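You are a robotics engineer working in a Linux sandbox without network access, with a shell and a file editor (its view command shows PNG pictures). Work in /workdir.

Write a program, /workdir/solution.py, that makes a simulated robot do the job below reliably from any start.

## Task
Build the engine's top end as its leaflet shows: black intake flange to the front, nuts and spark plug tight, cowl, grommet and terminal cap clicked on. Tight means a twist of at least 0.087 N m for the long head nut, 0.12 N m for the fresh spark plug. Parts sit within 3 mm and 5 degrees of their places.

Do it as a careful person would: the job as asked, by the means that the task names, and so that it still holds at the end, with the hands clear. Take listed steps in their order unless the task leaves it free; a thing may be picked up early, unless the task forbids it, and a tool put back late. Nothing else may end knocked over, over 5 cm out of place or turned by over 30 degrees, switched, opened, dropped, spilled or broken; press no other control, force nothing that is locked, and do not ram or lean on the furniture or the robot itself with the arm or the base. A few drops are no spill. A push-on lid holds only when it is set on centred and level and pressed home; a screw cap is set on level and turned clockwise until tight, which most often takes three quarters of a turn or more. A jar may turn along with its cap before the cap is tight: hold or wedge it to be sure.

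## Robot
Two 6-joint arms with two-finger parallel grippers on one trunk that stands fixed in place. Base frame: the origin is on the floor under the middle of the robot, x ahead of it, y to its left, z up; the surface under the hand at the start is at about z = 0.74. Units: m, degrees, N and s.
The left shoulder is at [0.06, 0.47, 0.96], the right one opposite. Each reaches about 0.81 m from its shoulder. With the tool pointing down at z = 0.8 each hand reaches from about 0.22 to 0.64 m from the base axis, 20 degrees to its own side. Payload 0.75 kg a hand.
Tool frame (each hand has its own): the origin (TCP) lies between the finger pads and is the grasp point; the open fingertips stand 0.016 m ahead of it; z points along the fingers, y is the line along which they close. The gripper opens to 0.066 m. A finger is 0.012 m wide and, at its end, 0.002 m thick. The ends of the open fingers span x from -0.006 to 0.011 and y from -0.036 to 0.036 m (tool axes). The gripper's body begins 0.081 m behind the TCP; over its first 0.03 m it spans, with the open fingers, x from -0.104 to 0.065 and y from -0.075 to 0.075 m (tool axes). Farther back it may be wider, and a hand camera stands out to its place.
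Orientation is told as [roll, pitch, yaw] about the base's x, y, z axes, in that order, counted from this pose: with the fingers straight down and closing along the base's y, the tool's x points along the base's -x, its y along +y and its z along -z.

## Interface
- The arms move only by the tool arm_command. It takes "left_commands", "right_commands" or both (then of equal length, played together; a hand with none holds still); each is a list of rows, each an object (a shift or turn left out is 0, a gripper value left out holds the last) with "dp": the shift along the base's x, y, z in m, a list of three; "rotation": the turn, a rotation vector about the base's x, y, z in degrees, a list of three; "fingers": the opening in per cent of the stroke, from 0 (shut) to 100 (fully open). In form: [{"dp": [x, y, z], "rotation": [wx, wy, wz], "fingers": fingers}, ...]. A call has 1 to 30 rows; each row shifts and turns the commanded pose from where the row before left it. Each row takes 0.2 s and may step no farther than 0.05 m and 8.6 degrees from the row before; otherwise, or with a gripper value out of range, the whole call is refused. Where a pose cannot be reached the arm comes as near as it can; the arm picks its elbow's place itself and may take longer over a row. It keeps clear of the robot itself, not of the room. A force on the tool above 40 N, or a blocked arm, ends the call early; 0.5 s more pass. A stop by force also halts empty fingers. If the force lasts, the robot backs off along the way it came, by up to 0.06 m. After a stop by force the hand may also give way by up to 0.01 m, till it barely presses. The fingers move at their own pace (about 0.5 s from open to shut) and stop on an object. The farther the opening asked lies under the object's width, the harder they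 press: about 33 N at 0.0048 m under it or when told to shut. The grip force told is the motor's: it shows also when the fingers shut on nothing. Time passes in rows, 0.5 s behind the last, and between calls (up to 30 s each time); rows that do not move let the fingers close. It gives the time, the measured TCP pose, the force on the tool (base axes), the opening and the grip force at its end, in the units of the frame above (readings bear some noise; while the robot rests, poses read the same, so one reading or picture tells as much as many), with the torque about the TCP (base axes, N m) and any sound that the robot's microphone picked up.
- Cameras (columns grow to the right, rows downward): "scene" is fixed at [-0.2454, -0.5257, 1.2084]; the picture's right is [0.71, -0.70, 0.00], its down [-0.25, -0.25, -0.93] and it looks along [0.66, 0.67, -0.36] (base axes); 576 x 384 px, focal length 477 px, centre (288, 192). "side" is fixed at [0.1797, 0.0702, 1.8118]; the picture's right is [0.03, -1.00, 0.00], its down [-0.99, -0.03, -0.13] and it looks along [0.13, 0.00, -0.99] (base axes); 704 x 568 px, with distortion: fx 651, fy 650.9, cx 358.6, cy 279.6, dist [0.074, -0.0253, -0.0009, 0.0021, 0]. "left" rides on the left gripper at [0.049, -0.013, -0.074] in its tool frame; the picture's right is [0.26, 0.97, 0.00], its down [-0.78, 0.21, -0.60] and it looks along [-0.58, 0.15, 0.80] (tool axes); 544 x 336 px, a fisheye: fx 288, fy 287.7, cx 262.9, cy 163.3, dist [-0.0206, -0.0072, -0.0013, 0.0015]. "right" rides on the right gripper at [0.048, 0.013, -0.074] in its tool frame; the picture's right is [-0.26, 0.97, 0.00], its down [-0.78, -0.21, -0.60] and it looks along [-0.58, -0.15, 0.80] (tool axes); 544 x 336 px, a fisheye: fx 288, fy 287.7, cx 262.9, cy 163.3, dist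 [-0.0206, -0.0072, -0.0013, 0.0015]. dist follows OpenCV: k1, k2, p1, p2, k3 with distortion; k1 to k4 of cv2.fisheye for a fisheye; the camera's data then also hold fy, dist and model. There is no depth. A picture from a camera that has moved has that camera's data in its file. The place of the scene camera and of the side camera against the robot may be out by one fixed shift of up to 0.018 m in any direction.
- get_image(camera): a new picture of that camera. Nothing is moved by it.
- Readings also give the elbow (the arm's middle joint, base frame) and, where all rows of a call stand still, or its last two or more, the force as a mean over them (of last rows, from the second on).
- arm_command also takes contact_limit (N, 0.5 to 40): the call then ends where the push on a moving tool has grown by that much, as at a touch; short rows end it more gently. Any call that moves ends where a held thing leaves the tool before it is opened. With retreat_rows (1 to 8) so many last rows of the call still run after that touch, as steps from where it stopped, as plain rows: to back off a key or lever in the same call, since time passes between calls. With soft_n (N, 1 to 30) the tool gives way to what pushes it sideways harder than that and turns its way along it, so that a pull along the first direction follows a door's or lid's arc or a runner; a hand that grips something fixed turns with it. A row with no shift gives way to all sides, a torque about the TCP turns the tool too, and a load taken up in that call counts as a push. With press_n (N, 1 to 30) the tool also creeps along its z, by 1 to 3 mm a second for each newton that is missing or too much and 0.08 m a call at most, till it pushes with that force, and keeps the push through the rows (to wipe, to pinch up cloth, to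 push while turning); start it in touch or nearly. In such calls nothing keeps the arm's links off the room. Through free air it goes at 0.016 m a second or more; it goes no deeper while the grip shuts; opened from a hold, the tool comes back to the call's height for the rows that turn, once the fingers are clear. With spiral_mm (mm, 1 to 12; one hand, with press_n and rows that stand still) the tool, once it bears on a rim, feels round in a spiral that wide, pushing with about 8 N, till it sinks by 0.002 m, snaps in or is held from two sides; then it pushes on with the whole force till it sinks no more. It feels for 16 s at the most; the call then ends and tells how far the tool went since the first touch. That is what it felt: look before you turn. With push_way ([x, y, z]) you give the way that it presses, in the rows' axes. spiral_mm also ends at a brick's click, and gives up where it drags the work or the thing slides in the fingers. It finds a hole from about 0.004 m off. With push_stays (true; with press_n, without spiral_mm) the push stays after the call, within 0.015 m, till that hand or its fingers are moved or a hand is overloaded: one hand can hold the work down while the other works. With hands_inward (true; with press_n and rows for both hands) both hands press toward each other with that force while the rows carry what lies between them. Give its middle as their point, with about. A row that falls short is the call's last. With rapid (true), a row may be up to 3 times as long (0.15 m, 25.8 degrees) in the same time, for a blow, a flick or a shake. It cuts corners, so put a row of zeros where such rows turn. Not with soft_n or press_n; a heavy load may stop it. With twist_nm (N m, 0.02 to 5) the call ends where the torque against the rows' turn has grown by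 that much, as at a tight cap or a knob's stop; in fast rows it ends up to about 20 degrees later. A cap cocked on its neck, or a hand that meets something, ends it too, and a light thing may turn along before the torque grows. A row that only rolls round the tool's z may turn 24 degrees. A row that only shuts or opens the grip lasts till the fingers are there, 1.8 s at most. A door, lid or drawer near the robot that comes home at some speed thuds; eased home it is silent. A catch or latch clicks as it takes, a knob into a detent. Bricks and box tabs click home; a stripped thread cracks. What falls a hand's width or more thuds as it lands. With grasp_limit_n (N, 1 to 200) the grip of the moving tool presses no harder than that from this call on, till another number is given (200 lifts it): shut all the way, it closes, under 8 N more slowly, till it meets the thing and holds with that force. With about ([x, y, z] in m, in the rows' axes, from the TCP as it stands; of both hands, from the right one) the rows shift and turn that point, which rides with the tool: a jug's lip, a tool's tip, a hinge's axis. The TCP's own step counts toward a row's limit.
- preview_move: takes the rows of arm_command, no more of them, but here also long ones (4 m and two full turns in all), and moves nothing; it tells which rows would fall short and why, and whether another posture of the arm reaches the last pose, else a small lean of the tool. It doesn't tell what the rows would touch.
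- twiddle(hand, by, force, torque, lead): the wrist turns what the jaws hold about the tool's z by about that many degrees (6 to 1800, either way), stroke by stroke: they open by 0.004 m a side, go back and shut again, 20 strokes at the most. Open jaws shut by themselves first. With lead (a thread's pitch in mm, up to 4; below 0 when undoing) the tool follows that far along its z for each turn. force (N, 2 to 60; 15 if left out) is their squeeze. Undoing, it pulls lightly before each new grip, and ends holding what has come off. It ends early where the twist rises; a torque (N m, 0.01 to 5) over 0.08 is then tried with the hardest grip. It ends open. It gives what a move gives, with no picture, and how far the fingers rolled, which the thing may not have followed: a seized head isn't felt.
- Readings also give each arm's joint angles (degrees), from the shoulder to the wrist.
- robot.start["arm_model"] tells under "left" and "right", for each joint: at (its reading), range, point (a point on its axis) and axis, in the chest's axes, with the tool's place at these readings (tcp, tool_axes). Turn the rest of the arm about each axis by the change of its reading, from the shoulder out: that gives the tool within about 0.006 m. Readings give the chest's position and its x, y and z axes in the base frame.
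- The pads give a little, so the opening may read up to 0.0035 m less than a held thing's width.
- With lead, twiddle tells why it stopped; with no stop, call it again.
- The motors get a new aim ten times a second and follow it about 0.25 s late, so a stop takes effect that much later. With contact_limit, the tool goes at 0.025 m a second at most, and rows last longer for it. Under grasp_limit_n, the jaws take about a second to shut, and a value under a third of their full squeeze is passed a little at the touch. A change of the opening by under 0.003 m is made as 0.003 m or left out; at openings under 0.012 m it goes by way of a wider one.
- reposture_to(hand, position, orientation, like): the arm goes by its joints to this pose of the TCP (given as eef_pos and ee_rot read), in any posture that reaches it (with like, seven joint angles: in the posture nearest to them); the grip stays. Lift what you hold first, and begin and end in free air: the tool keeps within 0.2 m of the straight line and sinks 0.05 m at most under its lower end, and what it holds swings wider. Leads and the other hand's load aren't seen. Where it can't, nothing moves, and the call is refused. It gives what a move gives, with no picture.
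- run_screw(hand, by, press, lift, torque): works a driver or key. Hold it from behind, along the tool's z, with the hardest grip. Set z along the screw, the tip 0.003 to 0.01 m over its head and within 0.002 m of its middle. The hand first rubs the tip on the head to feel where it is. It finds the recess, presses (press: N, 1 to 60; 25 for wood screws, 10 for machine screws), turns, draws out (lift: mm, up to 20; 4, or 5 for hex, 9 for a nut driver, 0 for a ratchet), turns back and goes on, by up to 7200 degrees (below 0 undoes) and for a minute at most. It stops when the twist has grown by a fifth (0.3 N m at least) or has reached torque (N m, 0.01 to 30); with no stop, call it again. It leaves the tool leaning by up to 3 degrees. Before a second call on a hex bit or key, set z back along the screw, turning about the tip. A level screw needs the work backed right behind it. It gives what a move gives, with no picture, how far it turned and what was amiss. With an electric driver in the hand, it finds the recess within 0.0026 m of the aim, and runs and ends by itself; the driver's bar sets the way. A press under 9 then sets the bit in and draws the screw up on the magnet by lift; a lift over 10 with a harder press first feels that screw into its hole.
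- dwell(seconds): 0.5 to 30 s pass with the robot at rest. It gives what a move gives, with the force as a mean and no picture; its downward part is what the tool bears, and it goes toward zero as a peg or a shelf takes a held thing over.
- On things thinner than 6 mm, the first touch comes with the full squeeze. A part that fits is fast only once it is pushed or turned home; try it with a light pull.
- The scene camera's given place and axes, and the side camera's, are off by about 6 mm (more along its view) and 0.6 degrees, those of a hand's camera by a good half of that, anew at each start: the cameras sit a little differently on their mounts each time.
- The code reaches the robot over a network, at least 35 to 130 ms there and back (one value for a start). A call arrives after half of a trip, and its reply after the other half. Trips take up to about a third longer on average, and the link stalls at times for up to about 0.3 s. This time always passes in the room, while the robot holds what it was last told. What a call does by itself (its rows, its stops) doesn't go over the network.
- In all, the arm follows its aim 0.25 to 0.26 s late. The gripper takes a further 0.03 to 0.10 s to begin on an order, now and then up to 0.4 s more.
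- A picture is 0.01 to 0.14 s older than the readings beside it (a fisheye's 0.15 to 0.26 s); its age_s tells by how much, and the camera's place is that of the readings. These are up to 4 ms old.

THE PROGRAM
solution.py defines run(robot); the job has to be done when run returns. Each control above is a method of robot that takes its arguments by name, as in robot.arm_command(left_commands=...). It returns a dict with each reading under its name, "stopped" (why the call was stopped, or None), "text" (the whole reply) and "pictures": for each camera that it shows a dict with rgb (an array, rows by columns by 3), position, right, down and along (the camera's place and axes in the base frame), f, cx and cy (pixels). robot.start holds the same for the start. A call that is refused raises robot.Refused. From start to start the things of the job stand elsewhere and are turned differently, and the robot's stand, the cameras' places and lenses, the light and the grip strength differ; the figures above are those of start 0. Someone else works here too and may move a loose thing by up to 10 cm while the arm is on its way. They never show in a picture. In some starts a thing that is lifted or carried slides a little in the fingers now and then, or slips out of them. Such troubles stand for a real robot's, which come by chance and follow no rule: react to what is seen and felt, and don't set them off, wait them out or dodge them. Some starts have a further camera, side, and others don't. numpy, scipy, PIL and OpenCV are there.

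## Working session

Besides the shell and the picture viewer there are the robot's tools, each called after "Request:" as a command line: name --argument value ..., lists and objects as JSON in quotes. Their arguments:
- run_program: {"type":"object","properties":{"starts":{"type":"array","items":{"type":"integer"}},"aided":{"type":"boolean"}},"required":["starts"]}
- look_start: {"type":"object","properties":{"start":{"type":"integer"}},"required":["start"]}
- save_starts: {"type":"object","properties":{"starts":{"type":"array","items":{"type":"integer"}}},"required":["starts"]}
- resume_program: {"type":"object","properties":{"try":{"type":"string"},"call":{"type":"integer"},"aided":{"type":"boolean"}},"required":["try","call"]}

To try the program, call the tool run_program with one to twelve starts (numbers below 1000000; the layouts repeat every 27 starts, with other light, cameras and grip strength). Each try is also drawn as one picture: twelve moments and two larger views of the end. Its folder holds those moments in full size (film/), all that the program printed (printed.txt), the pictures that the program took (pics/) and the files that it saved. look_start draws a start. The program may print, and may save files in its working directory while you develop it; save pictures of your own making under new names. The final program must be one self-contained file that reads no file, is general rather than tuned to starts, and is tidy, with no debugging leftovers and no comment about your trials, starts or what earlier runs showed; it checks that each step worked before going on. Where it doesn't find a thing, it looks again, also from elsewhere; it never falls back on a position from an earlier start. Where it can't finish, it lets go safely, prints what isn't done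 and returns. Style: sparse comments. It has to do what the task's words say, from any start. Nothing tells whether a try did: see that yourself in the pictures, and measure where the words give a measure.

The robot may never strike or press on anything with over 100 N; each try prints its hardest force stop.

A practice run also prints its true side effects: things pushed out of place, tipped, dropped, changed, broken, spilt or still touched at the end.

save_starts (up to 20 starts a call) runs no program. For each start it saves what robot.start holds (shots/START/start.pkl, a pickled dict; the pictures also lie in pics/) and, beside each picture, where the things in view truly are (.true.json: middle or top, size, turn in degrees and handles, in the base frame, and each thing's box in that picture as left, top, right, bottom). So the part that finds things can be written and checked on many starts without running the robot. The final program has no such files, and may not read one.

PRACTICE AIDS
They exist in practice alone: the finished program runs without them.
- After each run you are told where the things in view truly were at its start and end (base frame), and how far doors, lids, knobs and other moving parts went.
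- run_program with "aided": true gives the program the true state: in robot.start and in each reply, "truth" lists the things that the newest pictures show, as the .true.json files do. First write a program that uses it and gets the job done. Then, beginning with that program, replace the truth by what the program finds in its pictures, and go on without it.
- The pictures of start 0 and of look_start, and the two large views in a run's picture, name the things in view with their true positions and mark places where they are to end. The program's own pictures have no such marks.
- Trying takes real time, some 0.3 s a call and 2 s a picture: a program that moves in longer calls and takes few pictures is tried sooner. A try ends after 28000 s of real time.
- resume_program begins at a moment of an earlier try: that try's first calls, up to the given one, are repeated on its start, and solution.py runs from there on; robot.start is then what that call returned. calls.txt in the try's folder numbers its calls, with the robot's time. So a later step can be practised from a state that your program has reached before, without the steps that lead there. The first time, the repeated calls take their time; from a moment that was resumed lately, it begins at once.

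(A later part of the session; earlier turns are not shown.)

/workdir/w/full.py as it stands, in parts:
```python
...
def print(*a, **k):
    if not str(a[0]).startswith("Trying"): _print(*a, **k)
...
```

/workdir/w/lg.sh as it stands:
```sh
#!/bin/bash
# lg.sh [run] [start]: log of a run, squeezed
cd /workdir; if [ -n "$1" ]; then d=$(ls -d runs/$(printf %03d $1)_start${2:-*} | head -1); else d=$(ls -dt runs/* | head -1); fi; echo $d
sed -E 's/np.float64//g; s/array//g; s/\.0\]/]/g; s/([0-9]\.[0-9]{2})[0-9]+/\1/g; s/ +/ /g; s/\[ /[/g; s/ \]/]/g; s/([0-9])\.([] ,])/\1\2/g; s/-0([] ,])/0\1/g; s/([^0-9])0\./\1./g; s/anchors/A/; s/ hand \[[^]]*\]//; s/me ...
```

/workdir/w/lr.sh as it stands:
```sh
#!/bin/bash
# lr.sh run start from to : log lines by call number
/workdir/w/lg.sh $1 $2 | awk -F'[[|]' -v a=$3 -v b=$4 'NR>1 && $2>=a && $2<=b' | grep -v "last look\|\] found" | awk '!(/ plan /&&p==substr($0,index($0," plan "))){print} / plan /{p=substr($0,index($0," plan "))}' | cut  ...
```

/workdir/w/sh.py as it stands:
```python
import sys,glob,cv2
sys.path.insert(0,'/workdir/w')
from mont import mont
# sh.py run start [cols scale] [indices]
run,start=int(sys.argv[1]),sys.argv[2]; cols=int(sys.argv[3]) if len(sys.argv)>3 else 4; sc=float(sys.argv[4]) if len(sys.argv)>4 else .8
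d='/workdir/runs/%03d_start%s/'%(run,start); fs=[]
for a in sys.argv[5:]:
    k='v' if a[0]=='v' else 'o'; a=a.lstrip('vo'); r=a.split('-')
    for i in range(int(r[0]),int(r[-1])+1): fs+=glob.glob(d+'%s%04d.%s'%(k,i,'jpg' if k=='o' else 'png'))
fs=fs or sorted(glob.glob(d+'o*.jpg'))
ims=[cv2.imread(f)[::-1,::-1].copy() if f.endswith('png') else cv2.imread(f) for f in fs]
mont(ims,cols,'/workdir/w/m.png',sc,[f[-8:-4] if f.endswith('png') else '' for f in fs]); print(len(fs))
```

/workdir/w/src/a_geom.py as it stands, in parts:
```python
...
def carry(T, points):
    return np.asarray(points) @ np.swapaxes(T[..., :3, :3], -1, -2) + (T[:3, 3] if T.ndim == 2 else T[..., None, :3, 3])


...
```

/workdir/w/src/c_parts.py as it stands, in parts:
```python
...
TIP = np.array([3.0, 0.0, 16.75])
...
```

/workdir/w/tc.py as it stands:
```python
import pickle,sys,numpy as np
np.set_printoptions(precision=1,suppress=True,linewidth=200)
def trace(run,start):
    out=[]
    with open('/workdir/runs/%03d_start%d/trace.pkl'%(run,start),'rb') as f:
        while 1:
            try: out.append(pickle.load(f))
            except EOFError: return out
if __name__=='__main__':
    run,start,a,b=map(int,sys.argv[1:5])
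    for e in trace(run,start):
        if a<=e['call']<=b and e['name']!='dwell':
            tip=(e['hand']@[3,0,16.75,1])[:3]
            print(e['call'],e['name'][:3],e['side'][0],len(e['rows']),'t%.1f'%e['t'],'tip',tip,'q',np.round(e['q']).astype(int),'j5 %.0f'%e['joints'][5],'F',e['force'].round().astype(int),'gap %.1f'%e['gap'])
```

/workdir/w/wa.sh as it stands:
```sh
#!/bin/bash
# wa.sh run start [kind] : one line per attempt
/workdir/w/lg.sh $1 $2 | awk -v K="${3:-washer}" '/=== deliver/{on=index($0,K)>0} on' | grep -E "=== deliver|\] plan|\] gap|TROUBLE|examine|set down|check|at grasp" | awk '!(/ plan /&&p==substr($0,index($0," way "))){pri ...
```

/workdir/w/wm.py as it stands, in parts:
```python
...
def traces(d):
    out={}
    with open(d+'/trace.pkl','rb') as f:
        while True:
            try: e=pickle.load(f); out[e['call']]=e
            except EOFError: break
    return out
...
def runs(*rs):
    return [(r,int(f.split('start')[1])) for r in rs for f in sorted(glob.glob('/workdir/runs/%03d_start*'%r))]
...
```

View /workdir/w/m.png

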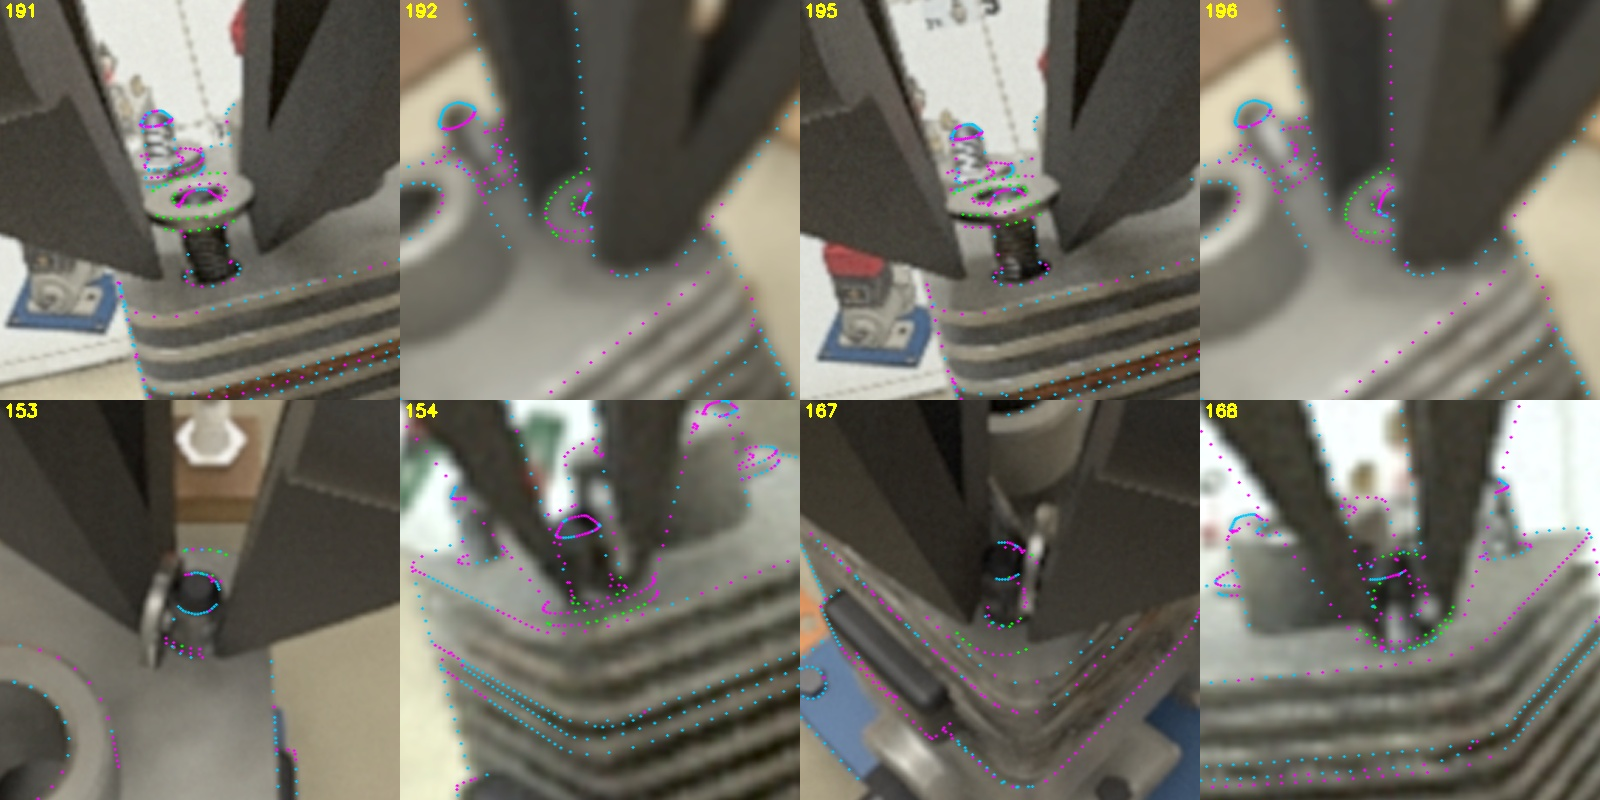

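```bash
cd /workdir; python - <<'EOF'
__name__='x'; exec(open('/workdir/w/wm.py').read())
tr=traces('/workdir/runs/052_start267')
for c in range(912,933):
    if c in tr and tr[c]['side']=='left' and tr[c]['name']!='dwell':
        e=tr[c]; like=e['opts'].get('like'); print(c,e['q'].round(1),None if like is None else (np.delete(like,2)*[-1,1,1,-1,1,-1]-e['q']).round(2),carry(e['hand'],TIP).round(1),e['force'].round(),round(e['gap'],1))
# movement during finger-only calls per start and arm
for run,start in runs(52):
    tr=traces('/workdir/runs/%03d_start%d'%(run,start)); out=[]
    for side in ('left','right'):
        E=[e for e in tr.values() if e['side']==side and e['name']!='dwell']; D=[]
        for a,b in zip(E,E[1:]):
            if b['rows'] and all('dp' not in r for r in b['rows']) and not b['stopped'] and a['name']=='reposture_to': D.append(carry(b['hand'],TIP)-carry(a['hand'],TIP))
        D=np.array(D); out.append('%s n%d mean %s sd %s'%(side[0],len(D),D.mean(0).round(1),D.std(0).round(1)))
    print(start,*out)
EOF
```

```text
913 [-60.6  55.4  51.   -1.5  72.  -61.5] None [-154.  -160.5   38.8] [ 1. -3. -1.] 23.7
914 [-60.5  55.8  51.1  -1.4  71.8 -61.5] [-0.   -0.56 -0.04 -0.03 -0.28 -0.08] [-154.4 -159.3   34.2] [-1.  2.  2.] 23.7
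915 [-60.6  56.5  52.2  -1.6  70.5 -61.9] [ 0.03 -0.39 -0.4  -0.05  0.07 -0.05] [-156.4 -157.1   22.1] [-2.  3.  2.] 23.7
916 [-60.6  56.7  51.8  -1.4  71.  -61.6] [-0.02 -1.56 -0.99  0.13  0.09  0.09] [-155.9 -156.1   22.1] [ 1. -0. -2.] 23.7
917 [-60.6  57.1  51.6  -1.4  70.2 -61.9] [ 0.   -0.44 -0.24 -0.28 -0.27  0.03] [-154.8 -158.5   18.7] [-1.  2.  1.] 23.7
918 [-60.6  56.2  52.2  -1.7  70.7 -61.4] [ 0.01 -2.2  -0.38  0.08  0.38  0.  ] [-156.7 -157.4   24.8] [ 2. -6. -2.] 23.7
919 [-60.6  56.8  52.2  -1.2  69.8 -62. ] [ 0.02 -0.2  -1.29 -0.14  0.17  0.18] [-154.5 -157.5   18.6] [-3.  6.  1.] 23.7
920 [-60.5  56.2  51.9  -1.8  70.6 -61.4] [-0.03 -2.11 -1.21 -0.04  0.62  0.08] [-156.  -158.8   26. ] [ 1. -1. -2.] 23.7
921 [-60.6  56.9  51.8  -1.6  70.  -61.3] [ 0.01 -0.28 -0.53  0.07  0.06 -0.36] [-155.1 -158.7   19.2] [0. 1. 2.] 23.7
922 [-60.6  56.4  51.8  -1.5  71.1 -61.9] [ 0.01 -2.38 -0.54 -0.14  0.19  0.08] [-156.  -156.9   24.3] [ 1. -4. -2.] 23.7
923 [-60.6  57.1  51.8  -1.6  70.1 -61.3] [ 0.02 -0.33 -0.66 -0.05  0.09 -0.07] [-156.1 -158.1   18. ] [-1.  1.  1.] 23.7
924 [-60.6  57.4  51.8  -1.5  69.5 -61.8] [-0.   -0.17 -0.57  0.09  0.19 -0.1 ] [-154.8 -159.    15. ] [-0. -0.  2.] 23.7
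925 [-60.6  56.5  51.6  -1.5  71.4 -61.8] [-0.02 -2.41 -0.45 -0.11 -0.04  0.2 ] [-156.2 -156.3   24.5] [ 1. -1. -2.] 23.7
926 [-60.6  56.9  52.   -1.6  70.1 -61.7] [ 0.01 -0.18 -0.33 -0.08  0.07  0.15] [-156.2 -157.7   18.9] [ 0. -2.  2.] 23.7
927 [-60.6  57.8  51.8  -1.4  70.1 -61.8] [ 0.01 -0.65 -0.46  0.05 -0.47  0.16] [-156.4 -155.7   10.5] [-3.  6.  1.] 23.7
928 [-60.6  56.7  51.3  -1.5  71.7 -61.8] [-0.02 -2.52 -0.18 -0.07 -0.31  0.25] [-156.3 -156.6   24.5] [ 3. -5. -2.] 23.7
929 [-60.6  57.1  51.6  -1.5  70.5 -61.8] [ 0.01 -0.39 -0.01 -0.04 -0.27  0.23] [-155.9 -157.4   18.1] [ 1. -1.  1.] 23.7
930 [-60.6  57.6  51.8  -1.4  70.  -61.8] [-0.01 -0.48  0.05 -0.07 -0.46  0.27] [-155.9 -156.8   12.7] [0. 0. 1.] 23.7
931 [-60.7  57.8  51.9  -1.4  69.6 -61.6] None [-157.6 -157.3    9.8] [-1. -1.  3.] 12.6
932 [-60.9  57.5  51.6  -1.4  70.3 -61.6] [ 0.12 -2.28 -0.25 -0.05 -0.03  0.12] [-158.4 -158.4   14.6] [ 3. -8. -2.] 12.6
243 l n30 mean [-0.1 -0.1  0.2] sd [0.5 0.6 0.9] r n47 mean [0.1 0.1 0.5] sd [0.6 0.9 1.2]
245 l n24 mean [ 0.3 -0.2  0.4] sd [0.9 0.5 1. ] r n57 mean [-0.   0.1  0.2] sd [0.5 0.8 1. ]
249 l n29 mean [0.1 0.  0.1] sd [0.7 0.5 1.5] r n53 mean [0.1 0.  0.1] sd [0.7 0.7 1. ]
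250 l n17 mean [ 0.2  0.6 -0.1] sd [0.5 0.8 0.8] r n56 mean [ 0.  -0.   0.1] sd [0.7 0.6 0.7]
251 l n20 mean [ 0.2 -0.1  0.2] sd [0.6 0.4 0.6] r n52 mean [0.  0.1 0.2] sd [0.7 0.7 1. ]
252 l n25 mean [ 0.1 -0.   0.2] sd [0.5 0.5 0.7] r n70 mean [-0.   0.   0.2] sd [0.8 0.5 1.1]
253 l n25 mean [0.3 0.2 0.3] sd [0.8 1.4 1. ] r n53 mean [0.2 0.3 0.6] sd [0.6 0.8 1.5]
257 l n57 mean [ 0.1 -0.2  0.4] sd [0.6 0.7 1.5] r n21 mean [0.1 0.1 0.2] sd [0.6 0.7 1.2]
260 l n16 mean [-0.   0.3 -0.1] sd [0.2 0.4 0.4] r n6 mean [-0.1 -0.1 -0.3] sd [0.2 0.1 0.2]
263 l n29 mean [0.3 0.1 0.4] sd [0.5 0.6 1.1] r n47 mean [0.2 0.1 0.7] sd [0.8 0.6 1.5]
264 l n20 mean [ 0.  -0.2 -0.1] sd [0.6 0.6 0.8] r n52 mean [ 0.1 -0.   0.2] sd [1.5 0.7 1.4]
267 l n78 mean [ 0.1 -0.3  0.2] sd [0.8 0.8 1.1] r n25 mean [ 0.1 -0.1  0. ] sd [0.7 0.6 0.6]
```

```bash
cd /workdir; w/lr.sh 52 251 1040 1200 170 | grep -v "hover\|at grasp"; echo; w/lr.sh 52 253 1000 1150 170 | grep "plan\|TROU\|gap\| M " ; echo; w/lr.sh 52 257 915 1300 170 | grep -v "at grasp"
```

```text
[1046|208] examine nut right [((.74), ([-.52, -.24, -.19]), 88)] TRUE[-119 -282 5] err[-.6 -.6 -.1] yaw -27 tilt 90
[1046|208] plan nut right cost 76 direct 76 pick 65 way 78 w 10 end 1 tilt 48 
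[1057|209] gap 10.3 for 10 force 32.8 miss [.4 .4 -.6]
[1062|209] watch [200 30 -106 -40] 50
[1067|211] M .69/102 .60/134 A .57 .60 grip [-22.2 .9 -21.5 -1.1 -.5 2.3] at [21.8 -19.9 170.9] lean 1.7 gap 10.3 F [3 3 -2] TRUE[21 -20 179] err[.7 .3 -.1] yaw 1 tilt 17
[1074|213] M .60/99 .66/118 A .65 .57 grip [-.2 .4 1.4 .5 .2 -.8] at [18.2 -19.2 164.9] lean 1.1 gap 10.3 F [-3 -5 0] TRUE[18 -19 173] err[.3 -.3 -.1] tilt 178
[1083|213] TROUBLE the right arm cannot turn that far
[1090|213] set down [.8 -.1 -.2 1.2 1.6 -.1] F [-2 -5 3]
[1094|213] === deliver 11 nut t=1434 real 2266
[1094|213] plan nut right cost 15 direct 15 pick 11 way 28 w 10 end 1 tilt 30 
[1106|215] examine nut right [((.76), ([-.03, .93, -.44]), 1)] TRUE[-62 -197 8] err[-.4 0 -.4] yaw 1 tilt 180
[1123|216] gap 9.2 for 10 force 33.0 miss [1.1 1 .6]
[1128|216] watch [240 40 -106 -40] 44
[1133|218] M .73/79 .57/135 A .62 .60 grip [1.4 -1.3 2.3 0 -.4 -1.2] at [20.1 -20.5 173.5] lean .9 gap 9.2 F [-4 -5 -1] TRUE[20 -21 181] err[.1 .4 .5] yaw -3 tilt 180
[1138|220] M .80/80 .54/125 A .62 .59 grip [-.8 .6 -.5 0 .1 .1] at [19.6 -19.7 164.9] lean .6 gap 9.2 F [-6 -6 -2] TRUE[19 -20 173] err[.6 .4 -.1] yaw -2 tilt 179
[1145|222] M .67/79 .33/64 A .73 .55 grip [.9 .2 1.1 .1 -.2 .1] at [20.6 -20.1 153.6] lean .3 gap 9.2 F [-6 -7 1] TRUE[20 -20 162] err[.5 -.1 -.4] yaw -3 tilt 180
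[1153|224] check nut .68 [.3 -.4 5.9] lean 1.3 yaw 12 TRUE[20 -20 162] err[.3 -.2 -.2] yaw -4 tilt 180
[1153|224] LATE

[1008|192] gap 9.1 for 10 force 33.3 miss [2.6 .9 3.8]
[1019|194] M .87/85 .56/138 A .70 .57 grip [0 -.6 .2 -1.7 -.1 2.1] at [-19.1 18.7 168.3] lean .8 gap 9.1 F [4 4 -1] TRUE[-19 19 176] err[0 -.2 .3] tilt 178
[1023|196] M .86/85 .56/137 A .71 .58 grip [-.9 -.3 .2 -.2 .1 .2] at [-19.4 19.3 166.7] lean .4 gap 9.1 F [3 2 0] TRUE[-19 20 175] err[-.4 -.7 -.3] yaw -1 tilt 179
[1032|196] TROUBLE the right arm cannot turn that far
[1047|196] plan nut right cost 17 direct 17 pick 15 way 29 w 10 end 1 tilt 36 
[1069|199] gap 9.1 for 10 force 32.9 miss [1.5 1 .5]
[1079|201] M .84/86 .59/116 A .75 .60 grip [-1.3 -.8 -.2 .3 .1 0] at [-21.2 19.5 168.1] lean 1.4 gap 9.1 F [-2 -4 0] TRUE[-21 20 176] err[-.1 -.6 .1] yaw -1 tilt 179
[1083|203] M .88/85 .58/115 A .75 .60 grip [.6 -.2 .6 -.1 -.1 .1] at [-20.1 19.8 166.2] lean .3 gap 9.1 F [1 0 -1] TRUE[-20 20 174] err[-.2 -.2 .2] yaw -1 tilt 179
[1094|205] M .87/86 .64/69 A .61 .59 grip [.4 .3 -.6 .3 -.1 .1] at [-20.1 20 154.1] lean .1 gap 9.1 F [-2 -4 0] TRUE[-20 20 162] err[-.1 0 .1] tilt 180
[1102|207] plan nut right cost 46 direct 46 pick 44 way 78 w 10 end 1 tilt 48 
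[1113|209] plan nut right cost 47 direct 47 pick 44 way 78 w 10 end 1 tilt 48 
[1125|210] gap 10.5 for 10 force 32.4 miss [0 -.1 -.6]
[1135|212] M .85/106 .58/125 A .69 .58 grip [-19.2 -1.7 -19.6 -.7 -.3 1.6] at [22.7 -19.8 171.8] lean 2.1 gap 10.5 F [4 3 0] TRUE[22 -20 180] err[.4 0 -.2] yaw 1 tilt 178
[1141|214] M .84/105 .71/114 A .75 .60 grip [.3 .3 .7 .2 0 -.2] at [19.3 -20.3 164.7] lean .7 gap 10.5 F [-3 -5 0] TRUE[19 -20 173] err[.4 -.3 -.3] tilt 179
[1146|214] TROUBLE the right arm cannot turn that far

[921|181] check nut .70 [-.2 -.1 6.1] lean .8 yaw -76 TRUE[-20 -20 162] err[-.1 -.1 0] yaw -2 tilt 0
[921|181] === deliver 10 nut t=1118 real 1899
[921|181] plan nut left cost 33 direct 33 pick 31 way 29 w 10 end 1 tilt 36 
[932|183] examine nut left [((.77), ([.71, .01, -.49]), 1)] TRUE[-92 -194 8] err[.3 -.3 -.3] tilt 0
[932|183] plan nut left cost 34 direct 34 pick 32 way 29 w 10 end 1 tilt 36 
[943|184] gap 9.4 for 10 force 32.7 miss [1.5 .5 -1]
[947|184] watch [200 10 96 0] 73
[952|186] M .85/80 .64/69 A .60 .64 grip [-3.6 -1.1 -2.7 -.4 .2 -.6] at [-20.9 21.6 171.6] lean 1.7 gap 9.4 F [1 0 -2] TRUE[-21 22 179] err[0 -.6 .6] yaw 1 tilt 1
[957|188] M .85/80 .69/71 A .62 .65 grip [-.6 .6 0 .1 .1 .1] at [-20.1 20.3 165.7] lean .7 gap 9.4 F [4 -4 0] TRUE[-20 20 174] err[0 .2 -.3] yaw 2 tilt 1
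[963|188] hover [.4 -.5 -.6 .3 .1 3.4]
[968|190] M .79/80 .52/94 A .59 .63 grip [.9 -.5 1.9 1 -.2 -1.9] at [-20.2 21.4 154.8] lean 1.0 gap 9.4 F [-4 2 0] TRUE[-20 20 162] err[-.3 1.5 .8] yaw 2 tilt 0
[976|192] check nut .60 [-.4 1.4 7.4] lean 1.2 yaw -75 TRUE[-20 20 162] err[-.5 1.5 1.3] yaw 4 tilt 0
[976|192] === deliver 11 nut t=1180 real 1966
[976|192] plan nut left cost 71 direct 71 pick 46 way 15 w 10 end 1 tilt 48 
[987|194] examine nut left [((.79), ([.28, .33, .1]), 90)] TRUE[-194 -165 5] err[0 .1 0] yaw -25 tilt 90
[1019|195] gap 10.4 for 10 force 32.0 miss [.7 -4.1 2.3]
[1024|195] watch [170 20 92 40] 40
[1029|197] M .72/89 .61/115 A .61 .60 grip [19.8 .4 -20.8 -.8 .6 .8] at [18.5 -19.9 170] lean 1.9 gap 10.4 F [-3 3 0] TRUE[18 -19 178] err[.5 -.7 0] yaw -2 tilt 1
[1030|197] REFUSED the robot refused: it found no way there; nothing moved [-37 31 82 -13 19 -167]
[1031|197] STOP arm_command None ['left hand out of reach, approached as far as the arm can: row 2 (row 2: joint 6 at its end (1 is at the shoulder); short by .00 m and 4
[1031|197] REFUSED the robot refused: it found no way there; nothing moved [-33 34 78 -39 28 -130]
[1032|197] STOP arm_command None ['left hand out of reach, approached as far as the arm can: row 1 (row 1: joint 6 at its end (1 is at the shoulder); short by .00 m and 7
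[1035|199] M .71/89 .69/118 A .57 .63 grip [.8 .7 -.7 .2 0 .1] at [17.8 -22.2 165.5] lean 1.2 gap 10.4 F [1 -1 0] TRUE[18 -22 173] err[-.3 0 .5] yaw -1 tilt 1
[1035|199] REFUSED the robot refused: it found no way there; nothing moved [-33 34 76 -39 30 -130]
[1036|199] REFUSED the robot refused: it found no way there; nothing moved [-33 35 77 -40 29 -129]
[1037|199] REFUSED the robot refused: it found no way there; nothing moved [-32 35 76 -39 30 -130]
[1038|199] REFUSED the robot refused: it found no way there; nothing moved [-32 35 76 -40 29 -129]
[1039|199] REFUSED the robot refused: it found no way there; nothing moved [-32 35 76 -39 30 -130]
[1040|199] REFUSED the robot refused: it found no way there; nothing moved [-32 35 76 -40 29 -129]
[1041|199] REFUSED the robot refused: it found no way there; nothing moved [-32 35 76 -39 30 -130]
[1042|199] REFUSED the robot refused: it found no way there; nothing moved [-32 35 76 -40 29 -129]
[1043|199] REFUSED the robot refused: it found no way there; nothing moved [-32 35 76 -39 30 -130]
[1044|199] REFUSED the robot refused: it found no way there; nothing moved [-32 35 76 -40 29 -129]
[1045|199] hover [-1.1 0 20 -.5 -1.3 10.9]
[1045|199] REFUSED the robot refused: it found no way there; nothing moved [-32 36 77 -41 28 -127]
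[1046|199] TROUBLE the left arm cannot turn that far
[1061|199] set down [0 0 -.1 .7 -.5 .4] F [-3 2 6]
[1065|199] === deliver 11 nut t=1298 real 2091
[1065|199] plan nut left cost 12 direct 12 pick 11 way 28 w 10 end 1 tilt 30 
[1076|201] examine nut left [((.78), ([.94, .29, .2]), 1)] TRUE[-54 159 8] err[.6 .3 .2] yaw -2 tilt 0
[1091|202] gap 9.0 for 10 force 31.6 miss [0 .4 -.5]
[1095|202] watch [200 10 92 0] 72
[1100|204] M .95/78 .44/63 A .63 .54 grip [.6 -1 .9 0 0 -.3] at [19.2 -20.3 171.1] lean .5 gap 9.0 F [-6 5 -1] TRUE[19 -20 179] err[.1 -.3 .1] yaw -1 tilt 0
[1104|206] M .91/77 .60/63 A .67 .52 grip [.4 .1 .5 .2 -.1 -.3] at [20.5 -18.5 164.2] lean .2 gap 9.0 F [-6 5 0] TRUE[20 -18 172] err[.5 -.6 .2] yaw -1 tilt 1
[1112|206] hover [.1 .2 .1 .1 .2 3.1]
[1117|208] M .84/77 .45/114 A .66 .50 grip [-2.1 .7 -2 -.1 .3 .5] at [20.2 -20.1 153.7] lean .9 gap 9.0 F [-7 5 0] TRUE[20 -20 162] err[.1 -.2 -.3] yaw 1 tilt 0
[1125|210] check nut .69 [.2 -.2 5.5] lean .3 yaw -73 TRUE[20 -20 162] err[.2 -.3 -.5] yaw 1 tilt 0
[1125|210] === deliver 12 spark plug t=1366 real 2157
[1125|210] plan spark plug left cost 46 direct 46 pick 44 way 30 w 19.0 end 1 tilt 42 
[1136|212] examine spark plug left [((.73), ([.06, .62, .18]), 0)] TRUE[-25 -150 27] err[-.3 .4 .7] yaw -1 tilt 0
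[1136|212] plan spark plug left cost 44 direct 44 pick 42 way 30 w 19.0 end 1 tilt 42 
[1157|213] gap 20.2 for 19.0 force 32.3 miss [.7 .4 1.1]
[1160|213] TROUBLE the spark plug slipped from the fingers
[1164|213] === deliver 12 spark plug t=1407 real 2187
[1183|217] plan spark plug left cost 85 direct 85 pick 41 way 12 w 19.0 end 1 tilt 66 
[1194|219] examine spark plug left [((.7), ([.29, .45, -.14]), 103)] TRUE[-69 -152 8] err[0 .3 .4] yaw -1 tilt 103
[1194|219] plan spark plug left cost 86 direct 86 pick 42 way 12 w 19.0 end 1 tilt 66 
[1226|220] gap 17.6 for 19.0 force 31.9 miss [1.5 -.9 2.4]
[1232|220] watch [200 30 94 40] 48
[1237|222] M .74/72 .65/92 A .63 .60 grip [.3 12.2 1.1 .5 -.2 4.1] at [4.5 -.4 181.3] lean 12.6 gap 17.6 F [-2 3 -1] TRUE[0 -1 203] err[-.4 .2 .3] yaw 1 tilt 13
[1242|224] M .70/71 .57/88 A .73 .60 grip [0 0 0 .1 0 -.4] at [.8 -.1 169.3] lean .2 gap 17.6 F [0 0 -2] TRUE[1 0 192] err[-.2 -.1 -.2] tilt 0
[1244|224] hover [-.1 -.3 -.1 .4 -.2 2.9]
[1245|224] TROUBLE the left arm cannot turn that far
[1258|224] set down [0 -.1 -.2 .3 -.4 11.2] F [-1 3 2]
[1263|224] LATE
```

```bash
cd /workdir; w/lr.sh 52 264 1060 1300 190 | grep -v "hover"; w/wa.sh 52 264 washer 250 | tail -6; python w/tc.py 52 257 1156 1161 | cut -c1-110; python w/sh.py 52 264 4 1 $(w/lr.sh 52 264 1060 1300 | grep examine | sed -E 's/^\[[0-9]+\|([0-9]+)\].*/\1/' | awk '{printf "%d-%d ", $1-2, $1-1}')
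```

```text
[1061|201] at grasp [.4 .5 2.3] F [-5 -6 8]
[1064|201] at grasp [.1 -.3 2.5] F [-4 -6 7]
[1065|201] gap 9.0 for 10 force 32.0 miss [.6 .7 2]
[1071|201] watch [240 30 -4 0] 55
[1076|203] M .56/45 .66/106 A .58 .67 grip [3.8 -2.4 4.1 -.5 -.4 -.2] at [20.8 -18.1 173.7] lean 3.0 gap 9.0 F [3 2 -1] TRUE[21 -18 182] err[.2 -.3 -.4] yaw 1 tilt 179
[1081|205] M .62/47 .70/130 A .55 .66 grip [3.1 1.6 -.5 .3 -.4 -.1] at [20.2 -19.9 165.7] lean 5.3 gap 9.0 F [-5 -3 1] TRUE[19 -20 174] err[.4 .1 -.3] yaw -1 tilt 174
[1088|207] M .56/52 .56/126 A .26 .69 grip [-1.3 3.9 .1 -1.2 0 2.8] at [21.4 -21.2 153.2] lean 3.6 gap 9.0 F [2 1 -2] TRUE[20 -20 162] err[1.6 -.7 -.8] yaw -7 tilt 180
[1091|207] STOP reposture_to stopped (right hand): the held thing left the tool; the commanded pose is now the Md one []
[1091|207] TROUBLE the nut slipped from the fingers
[1095|207] === deliver 11 nut t=1394 real 2190
[1113|210] plan nut right cost 428 direct 428 pick 399 way 81 w 10 end 1 tilt 66 
[1122|212] examine nut right [((.48), ([-1.19, 5.32, .26]), 89)] unseen
[1122|212] plan nut right cost 449 direct 449 pick 391 way 83 w 10 end 1 tilt 78 
[1127|213] TROUBLE the nut seems to have moved
[1127|213] === deliver 11 nut t=1452 real 2243
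[1127|213] plan nut right cost 837 direct 837 pick 804 way 82 w 10 end 1 tilt 72 
[1137|215] examine nut right [((.6), ([-1.69, 5.23, 1.01]), 87)] unseen
[1137|215] plan nut right cost 1335 direct 1335 pick 1293 way 61 w 10 end 1 tilt 54 
[1147|216] STOP reposture_to stopped (right hand): the force on the tool passed its limit at 46 N (the readings are from after the stop); the commanded pose is now the Md one []
[1147|216] TROUBLE the right arm was stopped on its way
[1151|216] === deliver 11 nut t=1500 real 2285
[1151|216] plan nut right cost 1357 direct 1357 pick 1327 way 62 w 10 end 1 tilt 48 
[1161|218] examine nut right [((.54), ([2.14, -5.44, .18]), 88)] unseen
[1161|218] plan nut right cost 448 direct 448 pick 390 way 83 w 10 end 1 tilt 78 
[1179|219] at grasp [11.4 6.1 27] F [-9 -12 35]
[1188|219] at grasp [4.8 8.8 16] F [-3 -1 20]
[1191|219] STOP reposture_to stopped (right hand): the force on the tool passed its limit at 40 N (the readings are from after the stop); the commanded pose is now the Md one []
[1191|219] TROUBLE the right arm was stopped on its way
[1195|219] LATE
#7@657|142 right 101 pick 98 way 25 tilt 36 ; ex .5 l37 TRUE[-155 -212 11] err[-1.8 -.9 -.5] tilt 46; right 45 pick 40 way 37 tilt 36 ; [1.4 .4 8.1]; [2.8 1 8]; [1.7 1.1 8.1]; [1.7 1.4 8]; gap 19.9 .4 miss [-.1 1.3 7.6]; !missed; 
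#7@715|145 right 43 pick 37 way 37 tilt 36 ; ex .54 l44 TRUE[-155 -212 11] err[-1.4 -1.2 -.5] tilt 46; right 50 pick 45 way 38 tilt 42 ; !seems to have moved; 
#7@728|148 right 57 pick 52 way 38 tilt 42 ; ex .62 l49 TRUE[-155 -212 11] err[-1.8 -.8 .8] tilt 46; right 43 pick 37 way 37 tilt 36 ; [.9 .7 6.1]; [1.8 -.2 5.7]; [.9 .7 5.7]; [1.6 0 5.5]; gap .0 11.5 miss [11.3 .1 5.7]; !missed; 
#7@772|151 right 32 pick 27 way 38 tilt 42 ; ex .98 l5 TRUE[-153 -215 7] err[-1.4 -.7 0] tilt 0; right 75 pick 23 way 63 tilt 0 stage [-156 -203 15]; gap 13.2 13.2 miss [.7 1.2 -.2]; SET; 
#7@812|154 right 16 pick 14 way 16 tilt 36 ; ex .9 l2 TRUE[-154 -202 16] err[-1.1 -.7 .1] tilt 0; [.2 0 .2]; gap 12.6 9.9 miss [.9 .6 -.6]; SEAT .65; 

1156 rep l 0 t1399.8 tip [ -24.  -150.6   20.7] q [-54  64  48  28  32 -46] j5 32 F [-5  6  6] gap 27.0
1157 arm l 2 t1400.9 tip [ -23.1 -150.1   20.6] q [-54  64  48  27  32 -46] j5 32 F [-4  6  4] gap 20.2
1158 rep l 0 t1401.8 tip [ -24.1 -148.9   21.2] q [-54  64  48  27  33 -45] j5 33 F [ 4 -5 -4] gap 20.2
1159 rep l 0 t1402.6 tip [ -24.8 -149.8   45.3] q [-54  61  49  26  33 -43] j5 33 F [ 4 -7 -3] gap 21.6
1160 rep l 0 t1403.5 tip [ -23.7 -148.9   70. ] q [-54  59  48  24  37 -41] j5 37 F [ 0  0 -3] gap 4.0
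1161 arm l 2 t1404.6 tip [ -22.7 -151.4   76.5] q [-54  59  48  24  36 -41] j5 36 F [ 4 -6 -2] gap 28.1
6
```

View /workdir/w/m.png

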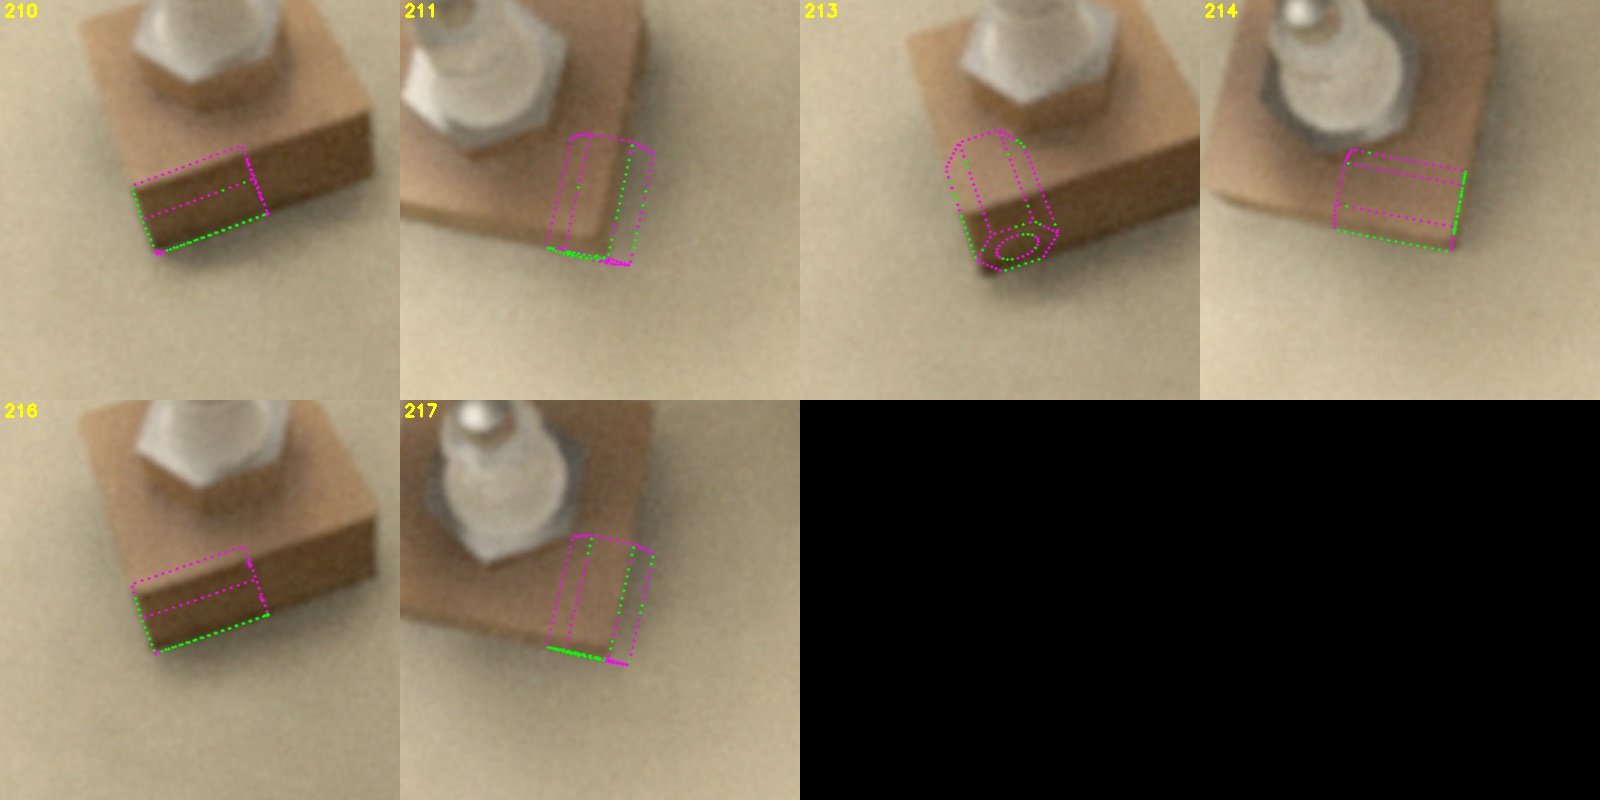

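```bash
cd /workdir; tail -qn1 runs/052_start*/printed.txt; cat w/src/b_solid.py | sed -n 1,134p; cat w/p1.py
```

```text
done 13 t=1438 real 2275 cpu 250
done 13 t=1590 real 2289 cpu 167
done 13 t=1699 real 2436 cpu 264
done 6 t=1367 real 2355 cpu 202
done 12 t=1517 real 2346 cpu 257
done 10 t=2007 real 2350 cpu 320
done 13 t=1582 real 2304 cpu 163
done 12 t=1548 real 2337 cpu 198
done 1 t=706 real 886 cpu 87
done 13 t=1500 real 2101 cpu 172
done 11 t=1576 real 2346 cpu 244
done 5 t=2105 real 2494 cpu 344


# ---------------------------------------------------------------- solids

def circle(radius, x=0.0, y=0.0, count=None):
    count = count or int(np.clip(4 * round(radius * 0.5 + 2), 12, 40))
    a = np.arange(count) * 2 * np.pi / count
    return np.c_[x + radius * np.cos(a), y + radius * np.sin(a)]


def polygon(across_flats, count):
    a = (np.arange(count) + 0.5) * 2 * np.pi / count + np.pi / 2
    return across_flats / 2 / np.cos(np.pi / count) * np.c_[np.cos(a), np.sin(a)]


def rectangle(length, width, radius=0.0, x=0.0, y=0.0):
    out = []
    for k, (sx, sy) in enumerate([(1, 1), (-1, 1), (-1, -1), (1, -1)]):
        a = np.radians(90 * k + np.linspace(0, 90, 5 if radius else 1))
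        out.append(np.c_[x + sx * (length / 2 - radius) + radius * np.cos(a),
                         y + sy * (width / 2 - radius) + radius * np.sin(a)])
    return np.concatenate(out)


class Solid:
    """A convex outline drawn up from z0 to z1, with round holes.

    show picks the edges that a camera can rely on: t(op), b(ottom), s(ides), h(ole rims), c(reases).
    """

    def __init__(self, outline, z0, z1, top=None, holes=(), show='tbsh', place=np.eye(4), pitch=2.0):
        top = outline if top is None else top
        low, high = np.c_[outline, np.full(len(outline), z0)], np.c_[top, np.full(len(top), z1)]
        side = unit(np.cross(np.roll(low + high, -1, 0) - low - high, high - low))
        up = np.tile([0.0, 0, 1], (len(low), 1))
        self.place, self.holes, self.z0, self.z1 = place, list(holes), z0, z1
        self.back = inverse(place)
        self.normals = np.r_[side, up[:1], -up[:1]]
        self.levels = np.r_[(side * low).sum(1), z1, -z0]
        self.corners = carry(place, np.r_[low, high])
        self.middle = np.r_[low, high].mean(0)
        self.radius = norm(np.r_[low, high] - self.middle).max()
        lines = []
        if 't' in show:
            lines.append((high, np.roll(high, -1, 0), up, side))
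        if 'b' in show:
            lines.append((low, np.roll(low, -1, 0), -up, side))
        if 's' in show:
            lines.append((low, high, np.roll(side, 1, 0), side))
        for x, y, r in self.holes if 'h' in show else []:
            rim = circle(r, x, y)
            wall = unit(np.c_[[x, y] - (rim + np.roll(rim, -1, 0)) / 2, np.zeros(len(rim))])
            for z, face in (z1, 1.0), (z0, -1.0):
                ring = np.c_[rim, np.full(len(rim), z)]
                lines.append((ring, np.roll(ring, -1, 0), 0 * wall + [0, 0, face], wall))
        self.edges = np.zeros((0, 13))
        for a, b, first, second in lines:
            count = np.maximum(1, np.round(norm(b - a) / pitch)).astype(int)
            i = np.repeat(np.arange(len(a)), count)
            t = np.concatenate([(np.arange(n) + 0.5) / n for n in count])[:, None]
            crease = ('c' in show) & ((first * second).sum(1) < 0.8)
            axes = [v[i] @ place[:3, :3].T for v in (unit(b - a), first, second)]
            self.edges = np.r_[self.edges, np.c_[carry(place, a[i] + t * (b - a)[i]), *axes, crease[i]]]

    def hides(self, points, eye, grow=-0.2):
        P, eye = carry(self.back, points), carry(self.back, eye)
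        way = unit(eye - P)
        along = np.maximum(((self.middle - P) * way).sum(1), 0)
        near = np.flatnonzero(norm(P + along[:, None] * way - self.middle) < self.radius + max(grow, 0) * 2)
        out = np.zeros(len(P), bool)
        if len(near):
            P, way = P[near], way[near]
            rate = way @ self.normals.T + 1e-9
            t = (self.levels + grow - P @ self.normals.T) / rate
            enter = np.maximum(np.where(rate < 0, t, -1e9).max(1), 0)
            leave = np.where(rate > 0, t, 1e9).min(1)
            hit = (enter < leave) & (leave < norm(eye - P))
            for x, y, r in self.holes:
                ends = [norm((P + s[:, None] * way)[:, :2] - [x, y]) for s in (enter, np.maximum(leave, enter))]
                hit &= np.maximum(*ends) > r - grow
            out[near] = hit
        return out


def rod(radius, z0, z1, top_radius=None, x=0.0, y=0.0, **options):
    low = circle(radius, x, y)
    return Solid(low, z0, z1, circle(top_radius or radius, x, y, len(low)), **options)


class Shape:
    def __init__(self, *solids, margin=-0.2):
        self.solids, self.margin = solids, margin
        self.edges = np.concatenate([s.edges for s in solids])
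        self.corners = np.concatenate([s.corners for s in solids])

    def facing(self, eye):
        """Which edge points lie on an outline, or on a crease that faces the eye."""
        look = eye - self.edges[:, :3]
        a, b = (look * self.edges[:, 6:9]).sum(1) > 0, (look * self.edges[:, 9:12]).sum(1) > 0
        return np.flatnonzero((a != b) | (a & (self.edges[:, 12] > 0)))

    def hides(self, points, eye):
        out = np.zeros(len(points), bool)
        for solid in self.solids:
            out |= solid.hides(points, eye, self.margin)
        return out


class Wires(Shape):
    """Bare lines, each given by its ends and its number of points."""

    def __init__(self, lines):
        self.solids = ()
        self.edges = np.array([np.r_[a + (b - a) * (i + 0.5) / n, unit(b - a), 0, 0, 1, 0, 0, -1, 1]
                               for a, b, n in lines for i in range(n)])


class Frame:
    """A pose that pictures may refine, in a parent frame or in the world, and the shape that rides on it."""

    def __init__(self, local, shape=None, parent=None):
        self.local, self.shape, self.parent = local.copy(), shape, parent

    @property
    def pose(self):
        return self.local if self.parent is None else self.parent.pose @ self.local

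    def chain(self):
        return [self] + (self.parent.chain() if self.parent else [])


def hidden(body, points, eye):
    back = inverse(body.pose)
    return body.shape.hides(carry(back, points), carry(back, eye))
exec(open('w/dev.py').read())
cv2.setNumThreads(1)
def bench_of(s):
    b=offline(SURV[s],s,'survey'); truth=b.things
    things,unknown=pickle.load(open('/tmp/det%d.pkl'%s,'rb'))
    K={k.name:k for k in KINDS}
    b.things=[Part(K[n],T) for n,T in things if n!='washer']+[p for p in truth if p.kind is WASHER]
    b.unknown=unknown; b.unseen[:]=False; b.floor=clutter_heights(b.unknown,b.rig.left.base[0,3]+116)
    return b
if __name__=='__main__':
  for s in map(int,sys.argv[1:]):
    b=bench_of(s); out=[]; t=time.time()
    for seat in seats():
        L=[]
        log=lambda *a:L.append(a)
        pl=[Planner(b,p,seat) for p in b.loose(seat.kind)]
        p=min(pl,key=lambda p:min(p.at_rest(a).min() for a in b.rig.arms))
        c,arm,way,tw,stage=p.first_leg(); k=seat.kind
        if c>45: out.append('%s %s%.0f(%.0f)%s%.0f%s'%(k.name.split()[0][:4],arm.side[0].upper(),c,p.at_rest(arm)[:,way].min(),'tp'[int(k.pinched[way])],lean(k.tools[way]@DOWN),'' if stage is None else 'S%.0f'%stage[0,2,3]))
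        p.part.local=seat.pose; p.part.mounted=True
    print(s-108,'%.0fs'%(time.time()-t),' '.join(out),flush=True)
```

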